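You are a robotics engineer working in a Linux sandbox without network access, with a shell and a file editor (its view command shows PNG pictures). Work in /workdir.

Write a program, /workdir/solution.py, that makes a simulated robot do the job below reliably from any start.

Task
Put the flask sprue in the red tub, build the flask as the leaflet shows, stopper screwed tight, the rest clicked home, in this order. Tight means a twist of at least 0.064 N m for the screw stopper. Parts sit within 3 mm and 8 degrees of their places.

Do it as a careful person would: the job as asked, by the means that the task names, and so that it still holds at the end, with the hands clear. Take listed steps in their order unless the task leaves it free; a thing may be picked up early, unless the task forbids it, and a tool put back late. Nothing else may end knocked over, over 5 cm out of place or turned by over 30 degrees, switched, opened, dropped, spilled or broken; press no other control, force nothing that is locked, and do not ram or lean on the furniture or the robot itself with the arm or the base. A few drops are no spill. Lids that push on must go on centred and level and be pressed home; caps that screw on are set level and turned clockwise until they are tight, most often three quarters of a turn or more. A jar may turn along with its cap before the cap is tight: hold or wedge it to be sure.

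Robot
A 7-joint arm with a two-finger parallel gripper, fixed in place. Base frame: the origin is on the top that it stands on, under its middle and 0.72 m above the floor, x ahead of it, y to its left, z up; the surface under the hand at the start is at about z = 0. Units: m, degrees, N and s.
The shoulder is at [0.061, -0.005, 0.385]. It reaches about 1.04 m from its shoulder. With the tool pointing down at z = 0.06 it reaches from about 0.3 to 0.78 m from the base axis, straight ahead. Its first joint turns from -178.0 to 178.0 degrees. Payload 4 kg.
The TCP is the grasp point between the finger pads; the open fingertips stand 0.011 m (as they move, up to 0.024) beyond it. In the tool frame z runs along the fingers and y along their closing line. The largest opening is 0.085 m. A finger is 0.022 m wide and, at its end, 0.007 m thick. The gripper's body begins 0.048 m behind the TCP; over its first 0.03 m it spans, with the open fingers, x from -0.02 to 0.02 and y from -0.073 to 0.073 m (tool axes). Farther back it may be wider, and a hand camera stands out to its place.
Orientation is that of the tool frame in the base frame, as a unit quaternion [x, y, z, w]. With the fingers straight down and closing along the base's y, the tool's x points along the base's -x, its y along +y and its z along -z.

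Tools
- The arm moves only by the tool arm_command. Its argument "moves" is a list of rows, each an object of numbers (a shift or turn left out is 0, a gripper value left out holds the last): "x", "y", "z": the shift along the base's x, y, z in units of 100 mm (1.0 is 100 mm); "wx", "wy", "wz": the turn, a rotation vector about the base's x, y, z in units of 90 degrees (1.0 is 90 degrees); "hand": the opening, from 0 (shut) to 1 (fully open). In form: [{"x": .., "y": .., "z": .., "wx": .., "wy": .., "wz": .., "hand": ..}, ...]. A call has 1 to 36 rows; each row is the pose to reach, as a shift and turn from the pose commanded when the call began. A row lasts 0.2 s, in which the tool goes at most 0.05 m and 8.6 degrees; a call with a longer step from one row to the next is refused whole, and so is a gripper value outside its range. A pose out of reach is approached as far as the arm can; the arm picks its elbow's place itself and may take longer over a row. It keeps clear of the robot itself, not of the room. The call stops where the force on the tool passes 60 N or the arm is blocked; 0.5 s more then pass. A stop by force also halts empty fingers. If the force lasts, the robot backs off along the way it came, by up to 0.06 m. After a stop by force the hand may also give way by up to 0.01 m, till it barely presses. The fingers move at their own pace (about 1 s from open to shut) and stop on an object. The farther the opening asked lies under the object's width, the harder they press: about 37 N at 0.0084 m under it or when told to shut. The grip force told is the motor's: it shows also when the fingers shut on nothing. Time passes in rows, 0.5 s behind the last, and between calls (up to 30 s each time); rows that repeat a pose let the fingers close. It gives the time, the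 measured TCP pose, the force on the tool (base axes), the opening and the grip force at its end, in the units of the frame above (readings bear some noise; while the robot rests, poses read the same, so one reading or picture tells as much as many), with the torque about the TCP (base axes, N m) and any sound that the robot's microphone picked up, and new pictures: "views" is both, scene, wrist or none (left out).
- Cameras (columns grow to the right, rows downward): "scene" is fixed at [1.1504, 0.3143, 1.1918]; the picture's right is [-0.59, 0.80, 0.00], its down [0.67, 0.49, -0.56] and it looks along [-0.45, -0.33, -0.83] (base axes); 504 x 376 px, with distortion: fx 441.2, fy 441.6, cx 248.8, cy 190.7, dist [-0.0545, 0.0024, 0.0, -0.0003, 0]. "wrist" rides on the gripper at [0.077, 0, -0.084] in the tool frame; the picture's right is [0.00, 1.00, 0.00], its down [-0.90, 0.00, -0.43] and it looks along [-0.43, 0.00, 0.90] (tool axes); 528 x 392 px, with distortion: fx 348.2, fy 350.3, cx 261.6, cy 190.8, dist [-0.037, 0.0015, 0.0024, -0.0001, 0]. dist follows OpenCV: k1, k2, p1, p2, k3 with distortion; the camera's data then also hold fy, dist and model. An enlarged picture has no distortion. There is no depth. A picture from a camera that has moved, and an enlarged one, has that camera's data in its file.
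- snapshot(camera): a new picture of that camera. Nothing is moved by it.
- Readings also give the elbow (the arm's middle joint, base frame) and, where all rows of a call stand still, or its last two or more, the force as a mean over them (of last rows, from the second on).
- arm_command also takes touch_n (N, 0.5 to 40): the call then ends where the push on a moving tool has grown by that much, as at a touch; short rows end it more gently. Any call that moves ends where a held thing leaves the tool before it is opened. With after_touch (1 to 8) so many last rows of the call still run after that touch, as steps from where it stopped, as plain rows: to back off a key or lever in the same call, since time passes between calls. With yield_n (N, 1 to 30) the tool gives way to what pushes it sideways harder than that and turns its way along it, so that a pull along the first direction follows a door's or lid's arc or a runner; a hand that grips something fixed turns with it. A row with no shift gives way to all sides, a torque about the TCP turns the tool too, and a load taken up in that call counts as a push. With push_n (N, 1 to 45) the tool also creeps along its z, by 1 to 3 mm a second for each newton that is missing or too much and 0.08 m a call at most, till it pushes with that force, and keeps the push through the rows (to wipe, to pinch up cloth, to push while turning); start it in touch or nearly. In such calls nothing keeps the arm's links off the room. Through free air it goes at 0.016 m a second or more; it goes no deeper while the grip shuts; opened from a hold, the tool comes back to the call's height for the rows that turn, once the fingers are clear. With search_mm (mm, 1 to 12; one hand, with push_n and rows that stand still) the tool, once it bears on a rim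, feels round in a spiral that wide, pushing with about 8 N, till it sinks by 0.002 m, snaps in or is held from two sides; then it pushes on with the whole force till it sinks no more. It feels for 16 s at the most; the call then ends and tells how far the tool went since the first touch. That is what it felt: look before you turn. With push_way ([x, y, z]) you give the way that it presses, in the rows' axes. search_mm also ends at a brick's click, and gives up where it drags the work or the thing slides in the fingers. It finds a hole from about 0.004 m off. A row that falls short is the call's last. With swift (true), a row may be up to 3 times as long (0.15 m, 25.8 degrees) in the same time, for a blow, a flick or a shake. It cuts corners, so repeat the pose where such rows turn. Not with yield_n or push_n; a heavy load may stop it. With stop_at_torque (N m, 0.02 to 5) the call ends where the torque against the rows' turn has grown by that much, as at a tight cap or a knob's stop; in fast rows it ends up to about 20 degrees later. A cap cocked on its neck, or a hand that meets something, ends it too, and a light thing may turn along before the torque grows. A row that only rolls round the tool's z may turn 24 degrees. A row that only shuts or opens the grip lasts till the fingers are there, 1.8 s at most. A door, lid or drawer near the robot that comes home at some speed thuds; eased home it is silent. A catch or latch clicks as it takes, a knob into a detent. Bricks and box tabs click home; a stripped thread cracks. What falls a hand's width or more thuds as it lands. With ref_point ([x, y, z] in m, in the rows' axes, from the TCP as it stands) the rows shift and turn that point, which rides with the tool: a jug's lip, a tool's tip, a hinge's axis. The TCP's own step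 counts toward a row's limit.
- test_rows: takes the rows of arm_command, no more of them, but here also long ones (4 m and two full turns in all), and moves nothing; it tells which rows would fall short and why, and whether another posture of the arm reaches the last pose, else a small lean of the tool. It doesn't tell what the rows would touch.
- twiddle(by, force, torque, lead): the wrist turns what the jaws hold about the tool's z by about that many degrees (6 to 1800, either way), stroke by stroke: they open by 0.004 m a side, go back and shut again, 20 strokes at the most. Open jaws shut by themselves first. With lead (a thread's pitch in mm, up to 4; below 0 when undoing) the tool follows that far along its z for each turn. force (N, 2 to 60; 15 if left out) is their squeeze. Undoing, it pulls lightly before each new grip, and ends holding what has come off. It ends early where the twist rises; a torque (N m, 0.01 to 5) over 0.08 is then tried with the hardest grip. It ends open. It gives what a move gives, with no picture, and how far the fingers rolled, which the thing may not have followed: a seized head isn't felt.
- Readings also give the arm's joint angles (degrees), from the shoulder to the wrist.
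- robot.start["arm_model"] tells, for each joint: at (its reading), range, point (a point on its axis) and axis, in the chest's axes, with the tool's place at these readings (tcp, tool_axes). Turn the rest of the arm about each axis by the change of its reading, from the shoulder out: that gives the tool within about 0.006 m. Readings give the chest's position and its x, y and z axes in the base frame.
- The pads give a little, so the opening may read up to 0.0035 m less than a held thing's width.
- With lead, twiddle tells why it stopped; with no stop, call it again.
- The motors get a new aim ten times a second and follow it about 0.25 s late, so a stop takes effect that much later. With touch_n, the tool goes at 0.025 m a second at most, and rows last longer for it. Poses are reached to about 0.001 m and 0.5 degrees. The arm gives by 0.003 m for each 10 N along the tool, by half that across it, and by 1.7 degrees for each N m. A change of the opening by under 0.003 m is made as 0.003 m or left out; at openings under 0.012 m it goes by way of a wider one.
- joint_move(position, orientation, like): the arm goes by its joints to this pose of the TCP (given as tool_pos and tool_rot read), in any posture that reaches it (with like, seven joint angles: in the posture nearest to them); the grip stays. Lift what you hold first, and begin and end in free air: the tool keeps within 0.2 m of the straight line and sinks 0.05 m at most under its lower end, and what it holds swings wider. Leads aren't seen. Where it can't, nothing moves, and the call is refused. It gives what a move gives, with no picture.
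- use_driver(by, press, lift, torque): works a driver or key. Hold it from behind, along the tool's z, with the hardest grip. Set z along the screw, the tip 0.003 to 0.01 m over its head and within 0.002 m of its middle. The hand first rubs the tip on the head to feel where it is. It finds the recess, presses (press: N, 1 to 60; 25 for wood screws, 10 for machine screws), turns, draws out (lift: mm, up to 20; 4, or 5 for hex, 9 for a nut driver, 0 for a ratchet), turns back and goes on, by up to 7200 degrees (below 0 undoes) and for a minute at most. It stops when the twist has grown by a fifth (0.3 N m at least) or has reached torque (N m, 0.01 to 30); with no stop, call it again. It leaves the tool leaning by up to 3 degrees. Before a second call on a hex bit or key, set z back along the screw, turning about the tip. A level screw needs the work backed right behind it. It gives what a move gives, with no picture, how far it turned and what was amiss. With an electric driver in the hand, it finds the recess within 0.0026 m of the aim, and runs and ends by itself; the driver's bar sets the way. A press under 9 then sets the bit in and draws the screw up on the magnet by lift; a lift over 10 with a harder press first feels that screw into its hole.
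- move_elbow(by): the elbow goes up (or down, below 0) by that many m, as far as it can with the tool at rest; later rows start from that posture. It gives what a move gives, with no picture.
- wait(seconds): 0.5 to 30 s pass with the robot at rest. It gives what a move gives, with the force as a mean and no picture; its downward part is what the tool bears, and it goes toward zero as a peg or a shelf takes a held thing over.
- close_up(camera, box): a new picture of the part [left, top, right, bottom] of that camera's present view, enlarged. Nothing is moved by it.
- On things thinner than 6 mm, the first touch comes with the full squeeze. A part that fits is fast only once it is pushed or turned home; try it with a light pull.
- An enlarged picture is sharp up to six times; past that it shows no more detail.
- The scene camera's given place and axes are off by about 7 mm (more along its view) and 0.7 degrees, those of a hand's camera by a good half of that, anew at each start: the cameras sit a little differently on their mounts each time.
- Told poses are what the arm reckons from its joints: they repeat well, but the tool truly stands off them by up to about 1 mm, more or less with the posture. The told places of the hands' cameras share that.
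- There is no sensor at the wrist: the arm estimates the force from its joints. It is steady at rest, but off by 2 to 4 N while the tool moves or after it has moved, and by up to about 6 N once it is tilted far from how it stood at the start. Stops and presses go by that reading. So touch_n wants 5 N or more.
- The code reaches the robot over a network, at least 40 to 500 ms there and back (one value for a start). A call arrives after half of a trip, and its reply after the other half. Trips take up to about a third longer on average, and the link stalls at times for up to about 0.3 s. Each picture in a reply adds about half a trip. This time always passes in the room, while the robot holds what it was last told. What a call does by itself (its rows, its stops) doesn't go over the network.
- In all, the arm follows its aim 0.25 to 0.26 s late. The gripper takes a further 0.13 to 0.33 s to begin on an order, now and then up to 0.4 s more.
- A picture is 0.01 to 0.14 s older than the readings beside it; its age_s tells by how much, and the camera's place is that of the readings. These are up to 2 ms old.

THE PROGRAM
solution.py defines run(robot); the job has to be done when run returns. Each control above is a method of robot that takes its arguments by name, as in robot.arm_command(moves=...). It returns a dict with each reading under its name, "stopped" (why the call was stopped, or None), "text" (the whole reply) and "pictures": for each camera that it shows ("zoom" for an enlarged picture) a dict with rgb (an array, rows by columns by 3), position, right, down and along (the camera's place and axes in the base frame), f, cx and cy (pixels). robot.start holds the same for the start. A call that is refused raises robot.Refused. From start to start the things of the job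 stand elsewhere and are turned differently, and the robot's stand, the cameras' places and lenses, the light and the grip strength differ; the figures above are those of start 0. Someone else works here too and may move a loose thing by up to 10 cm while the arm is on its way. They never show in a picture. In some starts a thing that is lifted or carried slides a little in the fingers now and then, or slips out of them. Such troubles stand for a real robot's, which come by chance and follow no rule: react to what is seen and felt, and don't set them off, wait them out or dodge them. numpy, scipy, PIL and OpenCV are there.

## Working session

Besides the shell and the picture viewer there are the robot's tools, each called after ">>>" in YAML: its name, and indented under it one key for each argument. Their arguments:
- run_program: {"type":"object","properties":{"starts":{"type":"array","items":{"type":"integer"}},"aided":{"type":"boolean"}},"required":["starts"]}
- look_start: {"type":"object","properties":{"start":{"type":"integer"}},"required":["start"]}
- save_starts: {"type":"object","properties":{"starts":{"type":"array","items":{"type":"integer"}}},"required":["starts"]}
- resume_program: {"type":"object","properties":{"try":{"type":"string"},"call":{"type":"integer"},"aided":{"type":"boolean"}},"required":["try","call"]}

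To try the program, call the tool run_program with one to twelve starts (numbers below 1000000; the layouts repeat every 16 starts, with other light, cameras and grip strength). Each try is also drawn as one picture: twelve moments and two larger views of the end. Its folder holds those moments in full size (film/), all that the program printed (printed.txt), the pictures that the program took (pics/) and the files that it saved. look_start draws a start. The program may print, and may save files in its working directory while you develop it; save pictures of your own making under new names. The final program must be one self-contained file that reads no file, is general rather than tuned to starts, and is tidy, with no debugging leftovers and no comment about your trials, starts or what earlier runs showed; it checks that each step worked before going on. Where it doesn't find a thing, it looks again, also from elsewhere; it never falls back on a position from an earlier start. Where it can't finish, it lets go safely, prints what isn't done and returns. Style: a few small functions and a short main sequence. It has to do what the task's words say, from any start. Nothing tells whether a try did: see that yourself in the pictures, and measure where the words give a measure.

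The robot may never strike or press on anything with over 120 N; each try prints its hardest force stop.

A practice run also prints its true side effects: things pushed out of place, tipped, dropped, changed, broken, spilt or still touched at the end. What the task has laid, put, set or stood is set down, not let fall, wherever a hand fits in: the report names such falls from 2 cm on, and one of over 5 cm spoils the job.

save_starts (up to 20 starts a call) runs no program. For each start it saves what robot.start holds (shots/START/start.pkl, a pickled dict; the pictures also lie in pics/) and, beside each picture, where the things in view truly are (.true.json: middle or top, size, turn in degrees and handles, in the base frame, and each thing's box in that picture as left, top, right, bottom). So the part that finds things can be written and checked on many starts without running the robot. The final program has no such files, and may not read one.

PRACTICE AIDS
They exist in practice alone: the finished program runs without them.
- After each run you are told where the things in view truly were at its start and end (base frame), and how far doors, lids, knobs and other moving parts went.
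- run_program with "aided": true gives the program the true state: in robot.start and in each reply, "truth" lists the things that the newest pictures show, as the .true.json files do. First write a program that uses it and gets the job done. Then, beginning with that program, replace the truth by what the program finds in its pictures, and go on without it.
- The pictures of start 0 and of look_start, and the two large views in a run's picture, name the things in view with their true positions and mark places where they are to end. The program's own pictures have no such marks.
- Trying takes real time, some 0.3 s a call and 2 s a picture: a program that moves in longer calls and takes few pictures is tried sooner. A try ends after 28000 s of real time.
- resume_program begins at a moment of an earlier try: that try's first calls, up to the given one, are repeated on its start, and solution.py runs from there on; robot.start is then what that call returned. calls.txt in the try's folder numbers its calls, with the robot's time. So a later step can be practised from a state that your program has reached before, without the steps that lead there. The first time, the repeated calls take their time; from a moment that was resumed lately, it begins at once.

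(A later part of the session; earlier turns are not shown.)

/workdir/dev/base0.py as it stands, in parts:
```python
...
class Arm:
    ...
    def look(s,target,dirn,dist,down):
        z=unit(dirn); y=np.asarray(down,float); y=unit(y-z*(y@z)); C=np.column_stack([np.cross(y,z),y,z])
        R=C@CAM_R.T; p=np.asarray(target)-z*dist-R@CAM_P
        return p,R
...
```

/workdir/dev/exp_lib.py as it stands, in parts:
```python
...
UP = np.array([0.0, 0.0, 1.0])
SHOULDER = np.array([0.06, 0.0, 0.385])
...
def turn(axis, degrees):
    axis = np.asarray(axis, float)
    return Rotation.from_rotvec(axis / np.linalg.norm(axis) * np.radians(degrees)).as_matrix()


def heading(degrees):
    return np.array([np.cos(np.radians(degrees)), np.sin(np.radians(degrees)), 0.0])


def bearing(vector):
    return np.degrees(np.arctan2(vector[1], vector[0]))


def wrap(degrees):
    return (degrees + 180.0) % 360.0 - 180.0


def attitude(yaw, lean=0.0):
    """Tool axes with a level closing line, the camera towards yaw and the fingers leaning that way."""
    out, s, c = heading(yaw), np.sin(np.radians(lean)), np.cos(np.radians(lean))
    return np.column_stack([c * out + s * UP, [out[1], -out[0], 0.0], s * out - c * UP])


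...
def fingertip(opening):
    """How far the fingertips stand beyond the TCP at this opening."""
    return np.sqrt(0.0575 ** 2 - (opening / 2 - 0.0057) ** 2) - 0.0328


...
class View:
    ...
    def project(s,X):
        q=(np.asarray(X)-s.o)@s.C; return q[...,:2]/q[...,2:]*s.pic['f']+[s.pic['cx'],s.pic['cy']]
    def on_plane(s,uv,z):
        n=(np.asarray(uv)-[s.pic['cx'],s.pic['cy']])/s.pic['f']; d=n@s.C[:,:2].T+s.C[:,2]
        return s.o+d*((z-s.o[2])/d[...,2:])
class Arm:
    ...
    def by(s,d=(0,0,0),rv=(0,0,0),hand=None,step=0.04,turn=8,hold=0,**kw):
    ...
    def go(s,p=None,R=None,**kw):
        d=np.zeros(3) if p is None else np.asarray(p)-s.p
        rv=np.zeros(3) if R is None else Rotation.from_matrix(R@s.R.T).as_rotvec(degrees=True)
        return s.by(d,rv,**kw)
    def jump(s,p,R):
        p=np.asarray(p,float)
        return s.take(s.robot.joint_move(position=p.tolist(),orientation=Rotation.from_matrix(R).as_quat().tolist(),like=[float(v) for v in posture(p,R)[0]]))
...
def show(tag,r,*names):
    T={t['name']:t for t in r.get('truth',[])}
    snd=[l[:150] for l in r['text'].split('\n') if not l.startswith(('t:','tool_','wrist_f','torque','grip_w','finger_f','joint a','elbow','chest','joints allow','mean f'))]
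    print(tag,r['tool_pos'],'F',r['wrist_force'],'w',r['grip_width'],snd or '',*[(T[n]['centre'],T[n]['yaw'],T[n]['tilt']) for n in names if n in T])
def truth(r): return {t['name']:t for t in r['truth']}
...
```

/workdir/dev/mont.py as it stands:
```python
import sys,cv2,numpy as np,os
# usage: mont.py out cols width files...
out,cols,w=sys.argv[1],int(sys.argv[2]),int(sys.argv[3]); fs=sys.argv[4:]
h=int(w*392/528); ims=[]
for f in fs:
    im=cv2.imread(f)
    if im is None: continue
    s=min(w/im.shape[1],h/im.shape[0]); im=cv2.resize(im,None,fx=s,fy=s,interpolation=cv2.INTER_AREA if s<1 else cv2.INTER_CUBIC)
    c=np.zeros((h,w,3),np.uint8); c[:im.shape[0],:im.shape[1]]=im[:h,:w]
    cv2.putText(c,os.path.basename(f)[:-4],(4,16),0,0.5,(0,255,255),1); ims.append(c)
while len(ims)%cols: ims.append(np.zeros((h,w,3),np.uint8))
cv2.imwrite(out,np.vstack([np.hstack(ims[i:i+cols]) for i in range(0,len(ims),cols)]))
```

View /workdir/tmp/a.png

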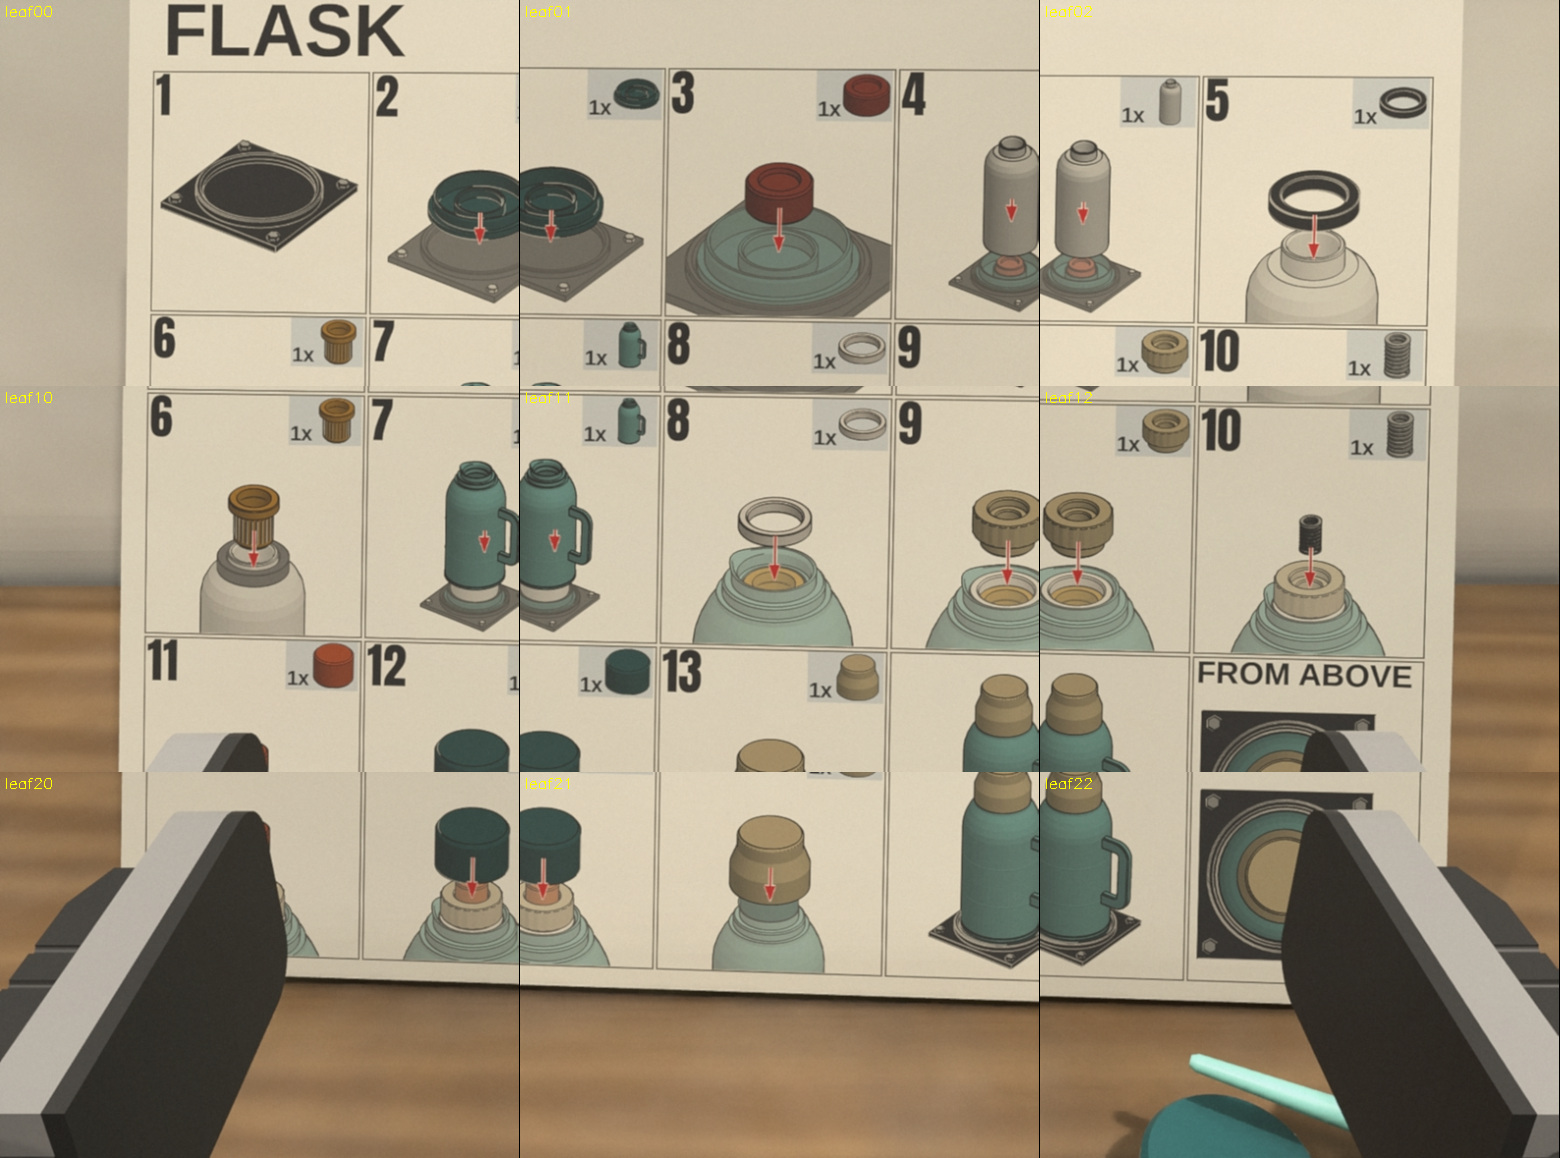

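View /workdir/tmp/b.png

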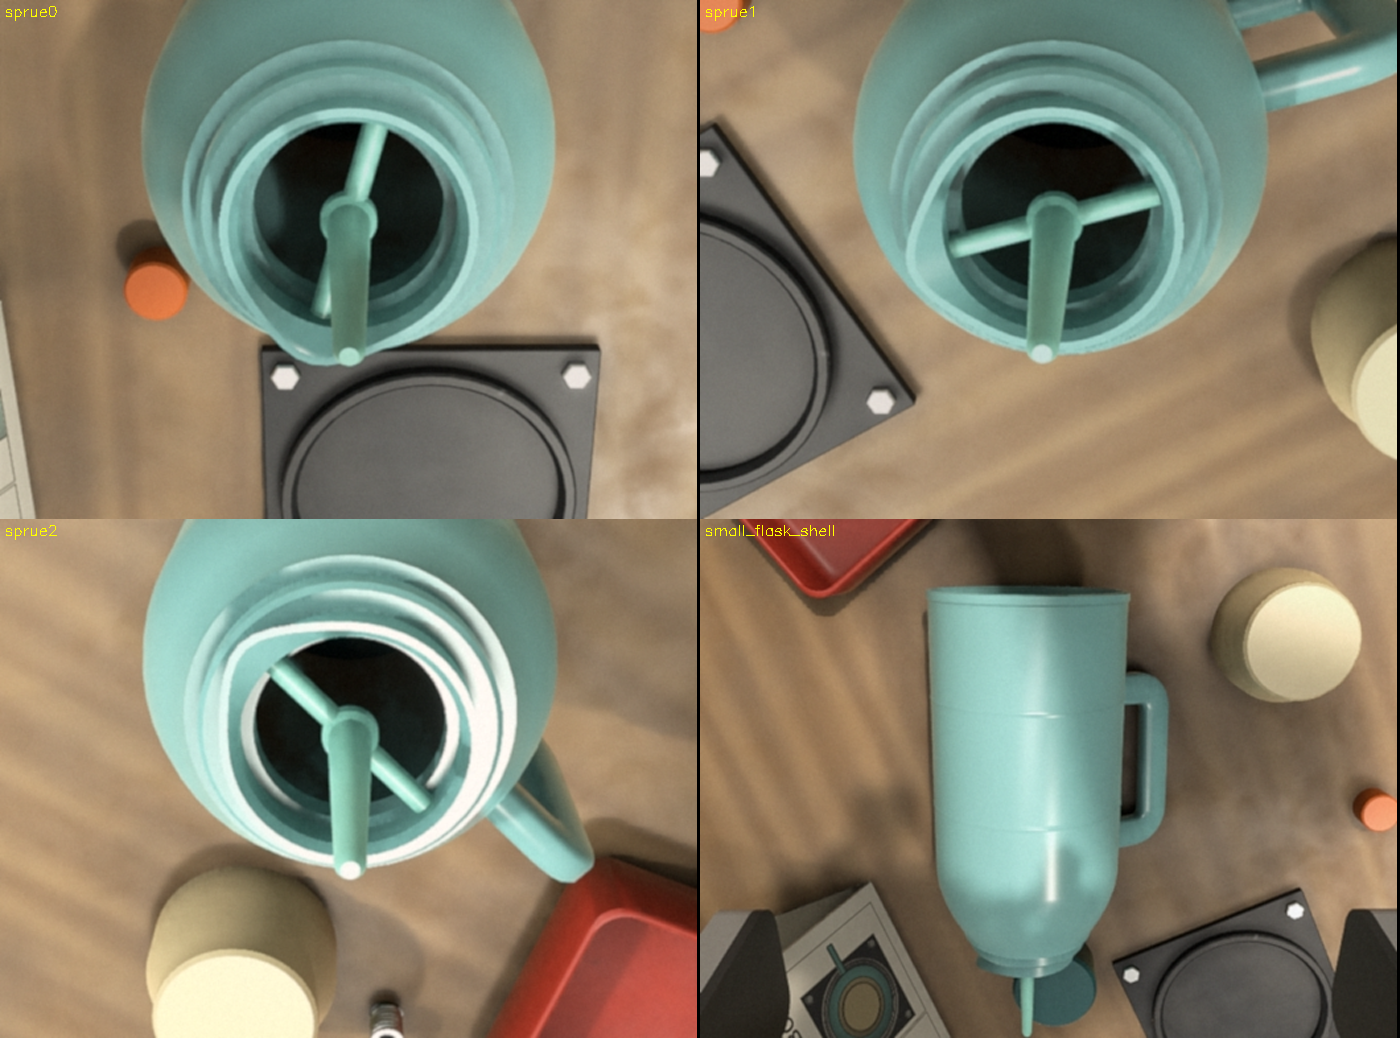

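```bash
cd /workdir; sed -n '/^def run/,$p' runs/009_start0/solution.py; tail -20 runs/009_start0/printed.txt; python - <<'E'
import json
for k in range(16):
    T={t['name']:t for f in ('scene','wrist') for t in json.load(open(f'shots/{k}/pics/000_{f}.true.json'))['things']}
    print(k,[(T[n]['centre'],T[n]['size'],T[n]['yaw'],T[n]['tilt']) for n in ('small flask shell','flask sprue') if n in T])
E
```

```text
def run(robot):
    a=Arm(robot)
    T={t['name']:np.array(t.get('centre',t.get('top'))) for t in robot.start['truth']}
    S={t['name']:max(t['size']) for t in robot.start['truth']}
    c=np.array([0.595,0.056,0]); 
    c=np.array([0.596,-0.138,0.0])
    a.jump([c[0],c[1],0.3],frame([0,0,-1],hz(0)))
    k=0
    for z,yaws in ((0.3,(-130,-45,45,130)),(0.12,(90,0,-90))):
        for y in yaws:
            a.go(R=frame([0,0,-1],hz((y+np.degrees(np.arctan2(a.R[1,0],a.R[0,0])))/2)))
            a.go([c[0],c[1],z],frame([0,0,-1],hz(y)))
            zoom(robot,a,f'cal{k}',c,0.2); k+=1
    a.go([c[0],c[1],0.3])
    for n in T:
        if n in('leaflet','red tub','flask sprue'): continue
        c=T[n]; u=unit([c[0],c[1],0])
        for k,(el,dist) in enumerate(((80,0.42 if c[2]>0.05 else 0.25),(40,0.45 if c[2]>0.05 else 0.33))):
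            for az in ((-90,-60,-30,0) if k else (0,40,-40)):
                u=hz(az); d=u*np.cos(np.radians(el))+[0,0,-np.sin(np.radians(el))]
                p,R=a.look(c,d,dist,-u)
                try:
                    a.jump(p+[0,0,max(0,0.33-p[2])],R); a.go(p); zoom(robot,a,n.replace(' ','_')+str(k),c,S[n]*1.4); a.go(p+[0,0,max(0,0.33-p[2])]); break
                except robot.Refused as e: print(n,k,az,str(e)[:60])
Traceback (most recent call last):
  File "solution.py", line 60, in run
    zoom(robot,a,f'cal{k}',c,0.2); k+=1
    ~~~~^^^^^^^^^^^^^^^^^^^^^^^^^
  File "solution.py", line 46, in zoom
    r=robot.close_up(camera='wrist',box=box); pic=r['pictures']['zoom']; pic['tool_pos']=r['tool_pos']; pic['tool_rot']=r['tool_rot']; pic['q']=r['joint angles']; save(name,pic)
                                                                                         ~^^^^^^^^^^^^
KeyError: 'tool_pos'
0 [([0.406, -0.18, 0.04], [0.132, 0.097, 0.195], 65.0, 90), ([0.507, -0.244, 0.048], [0.043, 0.008, 0.063], 65.0, 90)]
1 [([0.403, -0.213, 0.04], [0.132, 0.097, 0.195], -145.0, 90), ([0.347, -0.108, 0.048], [0.043, 0.008, 0.063], -145.0, 90)]
2 [([0.285, 0.256, 0.04], [0.132, 0.097, 0.195], 86.0, 90), ([0.402, 0.233, 0.048], [0.043, 0.008, 0.063], 86.0, 90)]
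3 [([0.298, 0.234, 0.098], [0.132, 0.097, 0.195], 165.0, 0), ([0.315, 0.23, 0.216], [0.043, 0.008, 0.063], 165.0, 0)]
4 [([0.472, -0.154, 0.04], [0.132, 0.097, 0.195], 83.0, 90), ([0.587, -0.184, 0.048], [0.043, 0.008, 0.063], 83.0, 90)]
5 [([0.494, -0.093, 0.04], [0.132, 0.097, 0.195], -20.0, 90), ([0.438, -0.198, 0.048], [0.043, 0.008, 0.063], -20.0, 90)]
6 [([0.4, -0.187, 0.098], [0.132, 0.097, 0.195], 153.0, 0), ([0.415, -0.195, 0.216], [0.043, 0.008, 0.063], 153.0, 0)]
7 [([0.406, -0.207, 0.04], [0.132, 0.097, 0.195], -152.0, 90), ([0.364, -0.095, 0.048], [0.043, 0.008, 0.063], -152.0, 90)]
8 [([0.342, -0.131, 0.04], [0.132, 0.097, 0.195], 173.0, 90), ([0.372, -0.015, 0.048], [0.043, 0.008, 0.063], 173.0, 90)]
9 [([0.155, -0.374, 0.04], [0.132, 0.097, 0.195], 77.0, 90), ([0.267, -0.417, 0.048], [0.043, 0.008, 0.063], 77.0, 90)]
10 [([0.414, -0.183, 0.04], [0.132, 0.097, 0.195], 4.0, 90)]
11 [([0.151, -0.409, 0.098], [0.132, 0.097, 0.195], 114.0, 0), ([0.159, -0.425, 0.216], [0.043, 0.008, 0.063], 114.0, 0)]
12 [([0.251, 0.354, 0.04], [0.132, 0.097, 0.195], 151.0, 90), ([0.322, 0.45, 0.048], [0.043, 0.008, 0.063], 151.0, 90)]
13 [([0.385, -0.173, 0.098], [0.132, 0.097, 0.195], 165.0, 0), ([0.402, -0.177, 0.216], [0.043, 0.008, 0.063], 165.0, 0)]
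14 [([0.386, 0.211, 0.04], [0.132, 0.097, 0.195], -175.0, 90), ([0.391, 0.331, 0.048], [0.043, 0.008, 0.063], -175.0, 90)]
15 [([0.404, -0.185, 0.04], [0.132, 0.097, 0.195], -119.0, 90), ([0.307, -0.114, 0.048], [0.043, 0.008, 0.063], -119.0, 90)]
```

```bash
cd /workdir; cat dev/exp_lib.py - > solution.py <<'E'
def run(robot):
    a=Arm(robot); T=truth(robot.start); s=T['flask sprue']; c=np.array(s['centre']); ax=s['yaw']-90; u=heading(ax)
    R=attitude(ax); p=c-0.009*u+[0,0,0.012]
    a.jump(p+[0,0,0.15],R); a.go(p+[0,0,0.05],R,hand=0.03); show('at',a.go(p,R,step=0.01,views='wrist'),'flask sprue'); show('close',a.go(hand=0,views='wrist'),'flask sprue','small flask shell')
    rim=c-0.0213*u+[0,0,0.023]
    side=np.cross(UP,u)
    for i in range(8):
        rv=-side*3; Rm=Rotation.from_rotvec(rv,degrees=True).as_matrix(); d=rim+Rm@(a.p-rim)-a.p
        r=a.by(d,rv,turn=1,views='wrist'); show('pry',r,'flask sprue','small flask shell'); print('   ',r['torque'])
    show('out',a.by(u*0.03+[0,0,0.01],step=0.005,views='both'),'flask sprue','small flask shell')
    print(a.last['text'])
E
```

```text
(no output)
```

>>> run_program:
  starts: [0]
  aided: true

```text
start 0: the program ran to its end; ended at 33 s after 13 calls; force stops 0; side effects: fl shell/sprue is still touched; picture: runs/014_start0/film.png
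truly, at the start (base frame, m): flask sprue middle [0.507, -0.244, 0.048], turned 65.0 degrees; red tub top [0.209, -0.212, 0.004], turned -75.0 degrees; flask foot middle [0.717, 0.038, 0.01], turned -177.0 degrees; liner cushion middle [0.833, -0.027, 0.01], turned -122.0 degrees; steel liner middle [0.784, -0.129, 0.085], turned -139.0 degrees; rubber collar middle [0.932, -0.174, 0.005], turned -71.0 degrees; tea strainer middle [0.947, -0.012, 0.019], turned 34.0 degrees; stopper spring middle [0.376, 0.076, 0.01], turned 92.0 degrees; inner cup middle [0.527, -0.236, 0.015], turned 42.0 degrees; small flask shell middle [0.406, -0.18, 0.04], turned 65.0 degrees; neck gasket middle [0.431, 0.073, 0.004], turned -121.0 degrees; screw stopper middle [0.622, -0.043, 0.013], turned -175.0 degrees; pouring button middle [0.506, -0.023, 0.008], turned 57.0 degrees; flask cup middle [0.389, -0.042, 0.026], turned -74.0 degrees; leaflet middle [0.634, -0.417, 0.133], turned 178.0 degrees
truly, at the end (base frame, m): flask sprue middle [0.541, -0.26, 0.068], turned 54.0 degrees; red tub top [0.209, -0.212, 0.004], turned -75.0 degrees; flask foot middle [0.717, 0.038, 0.01], turned -177.0 degrees; liner cushion middle [0.833, -0.027, 0.01], turned -122.0 degrees; steel liner middle [0.784, -0.129, 0.085], turned -139.0 degrees; rubber collar middle [0.932, -0.174, 0.005], turned -71.0 degrees; tea strainer middle [0.947, -0.012, 0.019], turned 34.0 degrees; stopper spring middle [0.376, 0.076, 0.01], turned 92.0 degrees; inner cup middle [0.527, -0.236, 0.015], turned 42.0 degrees; small flask shell middle [0.405, -0.179, 0.04], turned 65.0 degrees; neck gasket middle [0.431, 0.073, 0.004], turned -121.0 degrees; screw stopper middle [0.622, -0.043, 0.013], turned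 -175.0 degrees; pouring button middle [0.506, -0.023, 0.008], turned 57.0 degrees; flask cup middle [0.389, -0.042, 0.026], turned -74.0 degrees; leaflet middle [0.634, -0.417, 0.133], turned 178.0 degrees; red tub middle [0.209, -0.212, 0.023], turned -75.0 degrees
at [0.499, -0.2408, 0.0601] F [0.5, -0.4, -0.1] w 0.0301  ([0.507, -0.244, 0.048], 65.0, 90)
close [0.4991, -0.2409, 0.0605] F [0.4, -0.4, -0.1] w 0.0079  ([0.507, -0.245, 0.048], 65.0, 90) ([0.406, -0.18, 0.04], 65.0, 90)
pry [0.4987, -0.2403, 0.0609] F [0.0, 1.0, -0.3] w 0.0079 ['heard: pop'] ([0.507, -0.244, 0.048], 65.0, 89) ([0.405, -0.18, 0.04], 65.0, 90)
    [-0.24, 0.1, 0.06]
pry [0.4995, -0.2411, 0.0621] F [-0.2, 1.5, -0.3] w 0.0079  ([0.509, -0.245, 0.05], 63.0, 87) ([0.405, -0.179, 0.04], 65.0, 90)
    [-0.21, 0.01, 0.13]
pry [0.5, -0.2415, 0.0629] F [0.0, 1.0, -0.7] w 0.0079  ([0.51, -0.246, 0.051], 61.0, 83) ([0.405, -0.179, 0.04], 65.0, 90)
    [-0.1, 0.14, -0.06]
pry [0.5011, -0.2414, 0.0634] F [0.6, 2.2, -0.3] w 0.0079  ([0.511, -0.246, 0.052], 60.0, 80) ([0.405, -0.179, 0.04], 65.0, 90)
    [-0.45, 0.2, -0.03]
pry [0.5009, -0.2411, 0.0636] F [0.1, 1.2, -0.7] w 0.0079  ([0.512, -0.246, 0.053], 58.0, 78) ([0.405, -0.179, 0.04], 65.0, 90)
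    [-0.24, 0.16, 0.06]
pry [0.5006, -0.2413, 0.0649] F [0.7, 1.1, -0.3] w 0.0079  ([0.512, -0.247, 0.055], 57.0, 74) ([0.405, -0.179, 0.04], 65.0, 90)
    [-0.16, 0.12, -0.01]
pry [0.5017, -0.2414, 0.0653] F [0.2, 1.2, -0.7] w 0.0079  ([0.513, -0.247, 0.056], 55.0, 71) ([0.405, -0.179, 0.04], 65.0, 90)
    [-0.2, -0.04, -0.05]
pry [0.5014, -0.2413, 0.0664] F [-1.0, 2.2, -0.7] w 0.0079  ([0.514, -0.247, 0.058], 54.0, 68) ([0.405, -0.179, 0.04], 65.0, 90)
    [-0.28, -0.18, -0.14]
out [0.5288, -0.2546, 0.0766] F [-0.8, 1.8, -0.6] w 0.0079  ([0.541, -0.26, 0.068], 54.0, 68) ([0.405, -0.179, 0.04], 65.0, 90)
t: 32.3
tool_pos: [0.5288, -0.2546, 0.0766]
tool_rot: [0.955, -0.211, 0.205, 0.046]
wrist_force: [-0.8, 1.8, -0.6]
torque: [-0.26, 0.03, -0.1]
grip_width: 0.0079
finger_force: 36.9
joint angles: [-31.9, 49.2, -3.1, 114.5, -1.2, -7.8, 6.7]
elbow: [0.3269, -0.1732, 0.6601]
joints allow a turn about the tool's z of: [310.0, -300.0]
chest position: [0.0001, 0.0, 0.3848]
chest axes: [[1.0, 0.0, 0.0], [0.0, 1.0, 0.0], [0.0, 0.0, 1.0]]
```

```bash
cd /workdir
cat dev/exp_lib.py - > solution.py <<'E'
def run(robot):
    a=Arm(robot); T=truth(robot.start); s=T['flask sprue']; c=np.array(s['centre']); hy=s['yaw']; u=heading(hy)
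    R=attitude(hy-90); p=np.r_[c[:2],0.222]
    a.jump(p+[0,0,0.1],R); a.go(p+[0,0,0.05],R,hand=0.03); a.go(p,R,step=0.01); show('close',a.go(hand=0,views='wrist'),'flask sprue','small flask shell')
    side=np.cross(UP,u); piv=np.r_[c[:2],0.187]
    def bend(deg,dz=0):
        rv=side*deg; Rm=Rotation.from_rotvec(rv,degrees=True).as_matrix(); d=piv+Rm@(a.p-piv)-a.p
        r=a.by(d+[0,0,dz],rv,turn=1,step=0.002,views='wrist'); show('bend',r,'flask sprue','small flask shell'); print('   ',r['torque']); return 'pop' in r['text']
    for push in (0,0.003,0.003):
        show('push',a.by([0,0,-push],step=0.001))
        for d in (1.5,1.5,-3):
            if bend(d): 
                show('out',a.by([0,0,0.03],step=0.005,views='wrist'),'flask sprue','small flask shell'); return
E
```

```text
(no output)
```

>>> run_program:
  starts: [13]
  aided: true

```text
start 13: the program ran to its end; ended at 26 s after 16 calls; force stops 0; side effects: fl shell/sprue is still touched; picture: runs/015_start13/film.png
truly, at the start (base frame, m): flask sprue middle [0.402, -0.177, 0.216], turned 165.0 degrees; flask foot middle [0.594, 0.056, 0.01], turned 74.0 degrees; liner cushion middle [0.466, -0.024, 0.01], turned 95.0 degrees; steel liner middle [0.905, -0.339, 0.085], turned 174.0 degrees; rubber collar middle [0.771, -0.139, 0.005], turned -66.0 degrees; tea strainer middle [0.943, -0.014, 0.019], turned 125.0 degrees; inner cup middle [0.303, 0.047, 0.015], turned -159.0 degrees; small flask shell middle [0.385, -0.173, 0.098], turned 165.0 degrees; neck gasket middle [0.524, -0.219, 0.004], turned 52.0 degrees; screw stopper middle [0.691, -0.058, 0.013], turned -33.0 degrees; pouring button middle [0.546, -0.057, 0.008], turned -121.0 degrees; flask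 cup middle [0.362, -0.041, 0.026], turned -175.0 degrees
truly, at the end (base frame, m): flask sprue middle [0.402, -0.177, 0.216], turned 165.0 degrees; red tub top [0.231, -0.195, 0.004], turned 180.0 degrees; flask foot middle [0.594, 0.056, 0.01], turned 74.0 degrees; liner cushion middle [0.466, -0.024, 0.01], turned 95.0 degrees; steel liner middle [0.905, -0.339, 0.085], turned 174.0 degrees; rubber collar middle [0.771, -0.139, 0.005], turned -66.0 degrees; tea strainer middle [0.943, -0.014, 0.019], turned 125.0 degrees; inner cup middle [0.303, 0.047, 0.015], turned -159.0 degrees; small flask shell middle [0.385, -0.172, 0.098], turned 165.0 degrees; neck gasket middle [0.524, -0.219, 0.004], turned 52.0 degrees; screw stopper middle [0.691, -0.058, 0.013], turned -33.0 degrees; pouring button middle [0.546, -0.057, 0.008], turned -121.0 degrees; flask cup middle [0.362, -0.041, 0.026], turned -175.0 degrees; red tub middle [0.231, -0.195, 0.023], turned 180.0 degrees; leaflet middle [0.588, -0.375, 0.133], turned -178.0 degrees
close [0.4023, -0.1771, 0.2218] F [1.6, 0.6, 0.5] w 0.008  ([0.402, -0.177, 0.216], 165.0, 0) ([0.385, -0.173, 0.098], 165.0, 0)
push [0.4022, -0.1771, 0.2218] F [1.6, 0.5, 0.5] w 0.008 
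bend [0.4016, -0.1765, 0.2218] F [1.1, 0.3, -0.7] w 0.008  ([0.402, -0.177, 0.216], 165.0, 0) ([0.385, -0.173, 0.098], 165.0, 0)
    [0.15, 0.39, 0.08]
bend [0.4001, -0.177, 0.2219] F [1.1, 0.9, 0.9] w 0.008  ([0.401, -0.177, 0.216], 165.0, 1) ([0.385, -0.173, 0.098], 165.0, 0)
    [0.14, 0.41, 0.15]
bend [0.4021, -0.1771, 0.222] F [1.5, 0.6, -0.2] w 0.008  ([0.402, -0.177, 0.216], 165.0, 0) ([0.384, -0.172, 0.098], 165.0, 0)
    [0.0, 0.11, 0.2]
push [0.4023, -0.177, 0.222] F [-0.1, 1.5, 6.8] w 0.008 
bend [0.4012, -0.1764, 0.2217] F [-1.8, 1.3, 6.6] w 0.008  ([0.401, -0.177, 0.216], 165.0, 0) ([0.384, -0.172, 0.098], 165.0, 0)
    [0.0, 0.19, 0.05]
bend [0.4002, -0.1763, 0.2216] F [-0.1, 1.6, 6.7] w 0.008  ([0.401, -0.176, 0.216], 165.0, 0) ([0.384, -0.172, 0.098], 165.0, 0)
    [0.12, 0.42, 0.09]
bend [0.4026, -0.1774, 0.2219] F [-1.0, 1.7, 6.7] w 0.008  ([0.403, -0.178, 0.217], 165.0, 1) ([0.385, -0.173, 0.098], 165.0, 1)
    [-0.14, 0.13, 0.08]
push [0.4026, -0.1774, 0.2219] F [-2.4, 2.1, 13.1] w 0.008 
bend [0.4013, -0.1764, 0.2214] F [-2.6, 1.6, 13.9] w 0.008  ([0.402, -0.177, 0.216], 165.0, 0) ([0.384, -0.172, 0.098], 165.0, 0)
    [0.0, 0.54, 0.15]
bend [0.4005, -0.1763, 0.2213] F [-2.3, 1.0, 13.8] w 0.008  ([0.401, -0.177, 0.216], 165.0, 0) ([0.384, -0.172, 0.098], 165.0, 0)
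    [0.2, 0.49, 0.2]
bend [0.4023, -0.1771, 0.2217] F [-1.5, 1.8, 13.9] w 0.008  ([0.402, -0.177, 0.216], 165.0, 0) ([0.385, -0.172, 0.098], 165.0, 0)
    [-0.02, 0.26, 0.28]
```

```bash
cd /workdir; cat dev/exp_lib.py - > solution.py <<'E'
def run(robot):
    a=Arm(robot); T=truth(robot.start); s=T['flask sprue']; c=np.array(s['centre']); hy=s['yaw']; u=heading(hy)
    L=25
    R=attitude(hy,L) if abs(wrap(hy-bearing(c-SHOULDER)))<90 else attitude(hy+180,-L)
    rim=np.r_[c[:2],0.195]+0.019*u; face=np.cos(np.radians(L))*u+np.sin(np.radians(L))*UP
    p=rim-0.006*face-R[:,2]*0.0244
    a.jump(p+[0,0,0.12],R); a.go(p+[0,0,0.08],R,hand=0.016); a.go(p+[0,0,0.008],R,step=0.02); show('over',a.go(p+[0,0,0.008],R,views='wrist'),'flask sprue','small flask shell'); print(p)
    show('touch',a.by([0,0,-0.02],step=0.002,touch_n=10,views='wrist'),'flask sprue','small flask shell')
    show('push',a.by([0,0,-0.003],step=0.002))
    show('close',a.go(hand=0,views='wrist'),'flask sprue','small flask shell')
    side=np.cross(UP,u)
    for i in range(8):
        rv=side*1.5; Rm=Rotation.from_rotvec(rv,degrees=True).as_matrix(); d=rim+Rm@(a.p-rim)-a.p
        r=a.by(d,rv,turn=1,step=0.002,views='wrist'); show('bend',r,'flask sprue','small flask shell'); print('   ',r['torque'])
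        if 'pop' in r['text']: break
    show('out',a.by([0,0,0.03],step=0.005,views='wrist'),'flask sprue','small flask shell')
E
```

```text
(no output)
```

>>> run_program:
  starts: [13]
  aided: true

```text
start 13: the program ran to its end; ended at 25 s after 11 calls; force stops 0; side effects: fl shell/sprue is still touched; picture: runs/016_start13/film.png
truly, at the start (base frame, m): flask sprue middle [0.402, -0.177, 0.216], turned 165.0 degrees; flask foot middle [0.594, 0.056, 0.01], turned 74.0 degrees; liner cushion middle [0.466, -0.024, 0.01], turned 95.0 degrees; steel liner middle [0.905, -0.339, 0.085], turned 174.0 degrees; rubber collar middle [0.771, -0.139, 0.005], turned -66.0 degrees; tea strainer middle [0.943, -0.014, 0.019], turned 125.0 degrees; inner cup middle [0.303, 0.047, 0.015], turned -159.0 degrees; small flask shell middle [0.385, -0.173, 0.098], turned 165.0 degrees; neck gasket middle [0.524, -0.219, 0.004], turned 52.0 degrees; screw stopper middle [0.691, -0.058, 0.013], turned -33.0 degrees; pouring button middle [0.546, -0.057, 0.008], turned -121.0 degrees; flask cup middle [0.362, -0.041, 0.026], turned -175.0 degrees
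truly, at the end (base frame, m): flask sprue middle [0.4, -0.177, 0.246], turned 166.0 degrees; flask foot middle [0.594, 0.056, 0.01], turned 74.0 degrees; liner cushion middle [0.466, -0.024, 0.01], turned 95.0 degrees; steel liner middle [0.905, -0.339, 0.085], turned 174.0 degrees; rubber collar middle [0.771, -0.139, 0.005], turned -66.0 degrees; tea strainer middle [0.943, -0.014, 0.019], turned 125.0 degrees; stopper spring middle [0.172, -0.03, 0.01], turned 23.0 degrees; inner cup middle [0.303, 0.047, 0.015], turned -159.0 degrees; small flask shell middle [0.387, -0.173, 0.098], turned 166.0 degrees; neck gasket middle [0.524, -0.219, 0.004], turned 52.0 degrees; screw stopper middle [0.691, -0.058, 0.013], turned -33.0 degrees; pouring button middle [0.546, -0.057, 0.008], turned -121.0 degrees; flask cup middle [0.362, -0.041, 0.026], turned -175.0 degrees; red tub middle [0.231, -0.195, 0.023], turned 180.0 degrees; leaflet middle [0.588, -0.375, 0.133], turned -178.0 degrees
over [0.3992, -0.1765, 0.2226] F [2.0, -0.5, -0.3] w 0.016  ([0.402, -0.177, 0.216], 165.0, 0) ([0.385, -0.173, 0.098], 165.0, 0)
[ 0.39886048 -0.17615877  0.2145782 ]
touch [0.399, -0.1763, 0.214] F [3.4, 0.6, 0.9] w 0.016 ["stopped in row 8: the force on the tool changed by as much as was asked; the commanded pose now lies on the row's line, as far along as the tool got"] ([0.402, -0.177, 0.216], 165.0, 0) ([0.385, -0.173, 0.098], 165.0, 0)
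push [0.399, -0.1764, 0.2135] F [2.2, 1.0, 5.9] w 0.016 
close [0.4, -0.1766, 0.2123] F [2.3, -0.1, 4.5] w 0.0084  ([0.402, -0.177, 0.216], 166.0, 0) ([0.385, -0.173, 0.098], 166.0, 0)
bend [0.3987, -0.1766, 0.2126] F [1.9, -0.5, 2.1] w 0.0084  ([0.401, -0.177, 0.216], 166.0, 0) ([0.385, -0.173, 0.098], 166.0, 0)
    [0.18, 0.35, 0.21]
bend [0.3978, -0.1759, 0.2125] F [1.3, 0.0, 3.0] w 0.0084  ([0.4, -0.177, 0.216], 166.0, 1) ([0.384, -0.172, 0.098], 166.0, 0)
    [0.13, 0.51, 0.24]
bend [0.3975, -0.1757, 0.2123] F [1.6, -0.1, 2.6] w 0.0084 ['heard: pop'] ([0.4, -0.176, 0.216], 166.0, 2) ([0.384, -0.172, 0.098], 166.0, 1)
    [0.17, 0.31, 0.28]
out [0.3976, -0.1762, 0.2418] F [1.6, 0.2, -1.9] w 0.0084  ([0.4, -0.177, 0.246], 166.0, 3) ([0.387, -0.173, 0.098], 166.0, 0)
```

```bash
cd /workdir
python - <<'E'
import json,numpy as np
N=['flask foot','liner cushion','steel liner','rubber collar','tea strainer','small flask shell','neck gasket','screw stopper','stopper spring','pouring button','inner cup','flask cup','red tub']
print('   ',' '.join(n.split()[-1][:5].rjust(5) for n in N))
for k in range(16):
    T={t['name']:t for f in ('scene','wrist') for t in json.load(open(f'shots/{k}/pics/000_{f}.true.json'))['things']}
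    print('%2d '%k,' '.join('%5.2f'%np.hypot(*(np.array(T[n].get('centre',T[n].get('top')))[:2]-[0.06,0])) if n in T else '    -' for n in N))
E
```

```text
     foot cushi liner colla strai shell gaske stopp sprin butto   cup   cup   tub
 0   0.66  0.77  0.74  0.89  0.89  0.39  0.38  0.56  0.33  0.45  0.52  0.33  0.26
 1   0.84  0.70  0.71  0.86  0.51  0.40  0.49  0.44  0.56  0.36  0.61  0.28  0.32
 2   0.76  0.84  0.66  0.88  0.65  0.34  0.46  0.40  0.40  0.63  0.56  0.48  0.33
 3   0.86  0.58  0.67  0.71  0.79  0.33  0.53  0.48  0.41  0.39  0.60  0.44  0.34
 4   0.67  0.52  0.79  0.88  0.68  0.44  0.29  0.39     -  0.24  0.29  0.14  0.29
 5   0.32  0.16  0.15  0.25  0.33  0.44  0.38  0.74  0.45  0.53  0.54  0.64  0.66
 6   0.74  0.72  0.71  0.92  0.95  0.39  0.50  0.25  0.55  0.44  0.38  0.16     -
 7   0.72  0.51  0.77  0.93  0.84  0.40  0.70  0.43  0.51  0.37  0.41  0.18  0.26
 8   0.62  0.86  0.80  0.67  0.81  0.31  0.27  0.46  0.53  0.52  0.41  0.15  0.26
 9   0.73  0.89  0.74  0.84  0.56  0.39  0.45  0.64  0.50  0.40  0.68  0.29     -
10   0.67  0.86  0.82  0.82  0.72  0.40  0.50  0.48  0.50  0.27  0.29  0.17  0.25
11   0.70  0.50  0.86  0.74  0.86  0.42  0.47  0.62  0.53  0.44  0.60  0.34  0.23
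12   0.65  0.67  0.75  0.88  0.74  0.40  0.50  0.52  0.58  0.48  0.45  0.34  0.24
13   0.54  0.41  0.91  0.72  0.88  0.37  0.51  0.63     -  0.49  0.25  0.30     -
14   0.78  0.61  0.91  0.64  0.70  0.39  0.52  0.71  0.81  0.55  0.47  0.44  0.30
15   0.71  0.40  0.70  0.84  0.84  0.39  0.57  0.55  0.55  0.29  0.38  0.18  0.27
```

```bash
cd /workdir; cat runs/016_start13/calls.txt | cut -c1-120; cat dev/exp_lib.py - > solution.py <<'E'
def sz(a,name,pt,size):
    pic=a.robot.snapshot(camera='scene')['pictures']['scene']; v=View(pic); u,w=v.project(pt); h=pic['f']*size/2/np.linalg.norm(pt-v.o)
    z=a.robot.close_up(camera='scene',box=[max(0,int(u-h*4/3)),max(0,int(w-h)),min(504,int(u+h*4/3)),min(376,int(w+h))])['pictures']['zoom']; z['tool']=(a.p,a.R,a.width)
    cv2.imwrite(name+'.png',z['rgb'][:,:,::-1]); pickle.dump(z,open(name+'.pkl','wb')); return v
def run(robot):
    a=Arm(robot)
    a.by([0,0,0.1]); a.jump([0.30,-0.195,0.25],attitude(-30)); a.go([0.231,-0.195,0.2],attitude(-40,-10)); a.by([0,0,-0.2],step=0.01,touch_n=6); show('tub',a.last); a.go(hand=0.03); a.by([0,0,0.3])
    s=np.array([0.4045,-0.1775]); hy=166
    for dy,tip in ((0,0.186),(62,0.186),(90,0.186),(0,0.176),(0,0.168)):
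        R=attitude(hy-180+dy); a.go([s[0],s[1],0.26],R,hand=0.085); a.go([s[0],s[1],tip+fingertip(0.052)],R,step=0.01,touch_n=8); show('neck %d %.3f'%(dy,tip),a.go(hand=0,views='wrist'),'small flask shell'); a.go(hand=0.085); a.by([0,0,0.05])
    a.by([0,0,0.1]); p=np.array([0.55,0.0,0.36]); a.jump(p,attitude(0))
    v=sz(a,'h0',p+[0,0,0.06],0.3); look=p-v.o; look/=np.linalg.norm(look); y=bearing(look); print(look)
    L=np.degrees(np.arcsin(-look[2]))
    for k,(R,w) in enumerate(((attitude(y,-L),0.085),(attitude(y,-L),0.04),(attitude(y,-L),0.0),(attitude(y,-L)@turn([0,0,1],90),0.0))):
        try: a.go(p,R,hand=w,hold=5); sz(a,'h%d'%(k+1),p-0.06*R[:,2],0.22)
        except Exception as e: print(e)
    a.jump([0.35,0,0.35],attitude(0,-10)); r=robot.snapshot(camera='wrist'); pickle.dump(r['pictures']['wrist'],open('base.pkl','wb')); cv2.imwrite('base.png',r['pictures']['wrist']['rgb'][:,:,::-1])
    sz(a,'stand',np.array([0,0,0.1]),0.6)
E
```

```text
1 7.5 s joint_move
2 9.2 s arm_command
3 10.9 s arm_command
4 11.9 s arm_command
5 14.7 s arm_command
6 16.1 s arm_command
7 17.8 s arm_command
8 19.2 s arm_command
9 20.6 s arm_command
10 22.1 s arm_command
11 24.4 s arm_command
```

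>>> resume_program:
  try: "runs/016_start13"
  call: 11
  aided: true

```text
start 13: the program ran to its end; ended at 136 s after 51 calls; force stops 0; side effects: none; picture: runs/017_start13/film.png
truly, at the start (base frame, m): flask sprue middle [0.402, -0.177, 0.216], turned 165.0 degrees; flask foot middle [0.594, 0.056, 0.01], turned 74.0 degrees; liner cushion middle [0.466, -0.024, 0.01], turned 95.0 degrees; steel liner middle [0.905, -0.339, 0.085], turned 174.0 degrees; rubber collar middle [0.771, -0.139, 0.005], turned -66.0 degrees; tea strainer middle [0.943, -0.014, 0.019], turned 125.0 degrees; inner cup middle [0.303, 0.047, 0.015], turned -159.0 degrees; small flask shell middle [0.385, -0.173, 0.098], turned 165.0 degrees; neck gasket middle [0.524, -0.219, 0.004], turned 52.0 degrees; screw stopper middle [0.691, -0.058, 0.013], turned -33.0 degrees; pouring button middle [0.546, -0.057, 0.008], turned -121.0 degrees; flask cup middle [0.362, -0.041, 0.026], turned -175.0 degrees
truly, at the end (base frame, m): flask sprue middle [0.238, -0.2, 0.036], turned 141.0 degrees; red tub top [0.231, -0.195, 0.004], turned 180.0 degrees; flask foot middle [0.594, 0.056, 0.01], turned 74.0 degrees; liner cushion middle [0.466, -0.024, 0.01], turned 95.0 degrees; steel liner middle [0.905, -0.339, 0.085], turned 174.0 degrees; rubber collar middle [0.771, -0.139, 0.005], turned -66.0 degrees; tea strainer middle [0.943, -0.014, 0.019], turned 125.0 degrees; stopper spring middle [0.172, -0.03, 0.01], turned 23.0 degrees; inner cup middle [0.303, 0.047, 0.015], turned -159.0 degrees; small flask shell middle [0.389, -0.173, 0.098], turned 166.0 degrees; neck gasket middle [0.524, -0.219, 0.004], turned 52.0 degrees; screw stopper middle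 [0.691, -0.058, 0.013], turned -33.0 degrees; pouring button middle [0.546, -0.057, 0.008], turned -121.0 degrees; flask cup middle [0.362, -0.041, 0.026], turned -175.0 degrees; red tub middle [0.231, -0.195, 0.023], turned 180.0 degrees
tub [0.2319, -0.1961, 0.0303] F [1.3, 0.5, 1.2] w 0.0084 ["stopped in row 18: the force on the tool changed by as much as was asked; the commanded pose now lies on the row's line, as far along as the tool got"]
neck 0 0.186 [0.4059, -0.1782, 0.2078] F [0.7, -0.7, 3.7] w 0.0513  ([0.387, -0.173, 0.098], 166.0, 0)
neck 62 0.186 [0.405, -0.1778, 0.2077] F [1.0, -0.6, 2.2] w 0.0513  ([0.387, -0.173, 0.098], 165.0, 0)
neck 90 0.186 [0.4051, -0.1774, 0.2079] F [1.9, 0.9, 3.0] w 0.0513  ([0.388, -0.173, 0.098], 166.0, 0)
neck 0 0.176 [0.4044, -0.1782, 0.1979] F [0.7, -0.4, 1.9] w 0.0619  ([0.388, -0.174, 0.098], 166.0, 0)
neck 0 0.168 [0.4051, -0.1776, 0.1912] F [1.4, -0.8, 3.6] w 0.0695  ([0.389, -0.173, 0.098], 166.0, 0)
[-0.83534124 -0.26752393 -0.48024572]
```

```bash
cd /workdir; R=runs/017_start13; python dev/mont.py tmp/a.png 3 504 $R/h1.png $R/h2.png $R/h3.png $R/h4.png $R/base.png $R/stand.png
```

```text
(no output)
```

View /workdir/tmp/a.png

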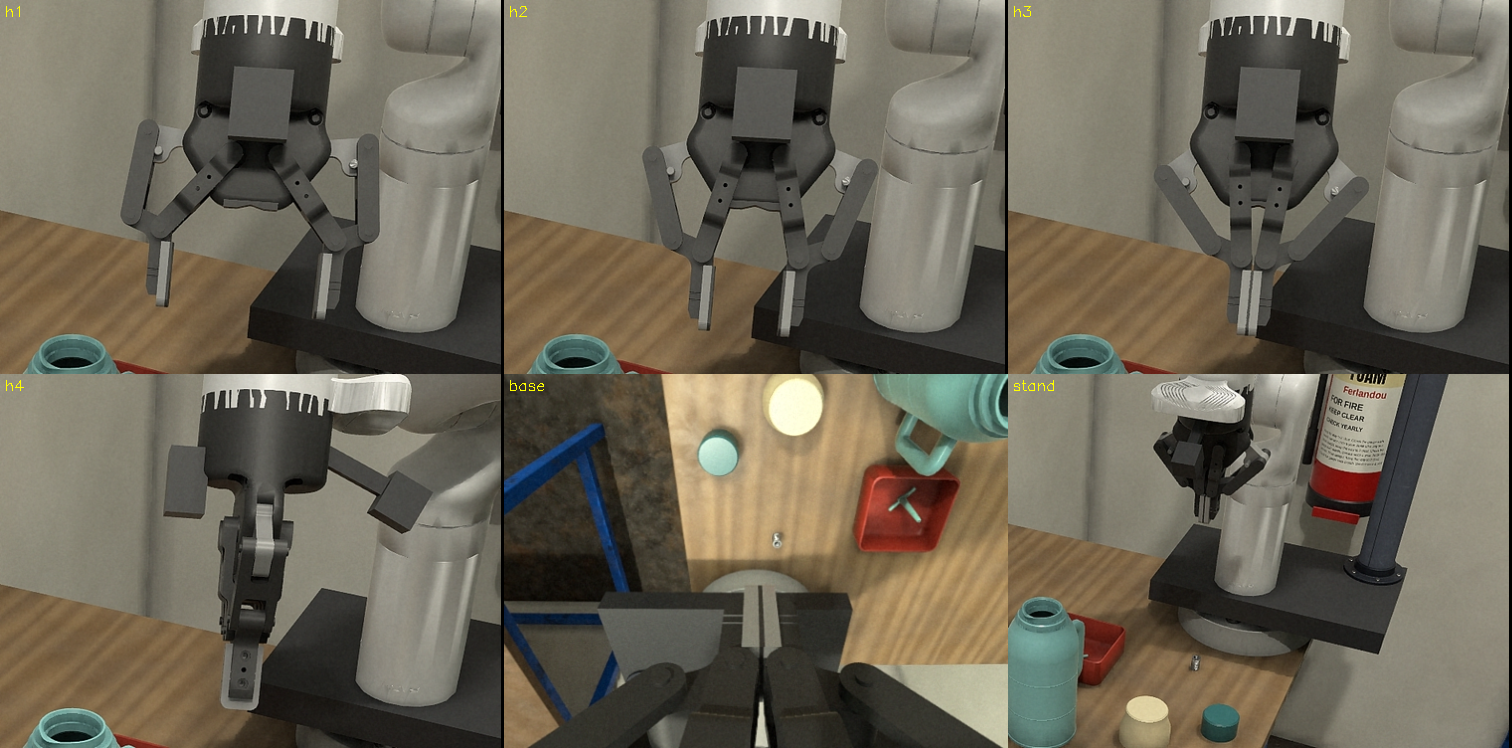

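```bash
cd /workdir
cat > tmp/t.py <<'E'
import sys; sys.path.insert(0,'dev')
from exp_lib import *
p=pickle.load(open('runs/017_start13/base.pkl','rb')); v=View(p)
print(v.on_plane(np.array([[599-504,606-374],[852-504,606-374]]),0.1), v.on_plane(np.array([[755-504,569-374]]),0.03))
p=pickle.load(open('runs/017_start13/stand.pkl','rb')); v=View(p)
print(v.on_plane(np.array([[1150-1008,578-374],[1384-1008,634-374],[1407-1008,568-374],[1195-1008,524-374],[1372-1008,570-374],[1246-1008,585-374]]),0.1))
E
python tmp/t.py; python dev/mont.py tmp/a.png 4 400 shots/{0,1,2,3,4,5,6,7,8,9,10,11,12,13,14,15}/pics/000_scene.png
```

```text
[[ 0.14843196  0.20755844  0.1       ]
 [ 0.14991159 -0.1052275   0.1       ]] [[0.15465106 0.01633036 0.03      ]]
[[ 0.10316532 -0.1359116   0.1       ]
 [ 0.10899295  0.21141948  0.1       ]
 [-0.10114749  0.21162622  0.1       ]
 [-0.10279571 -0.13133743  0.1       ]
 [-0.07083384  0.16395041  0.1       ]
 [ 0.05986509  0.00150163  0.1       ]]
```

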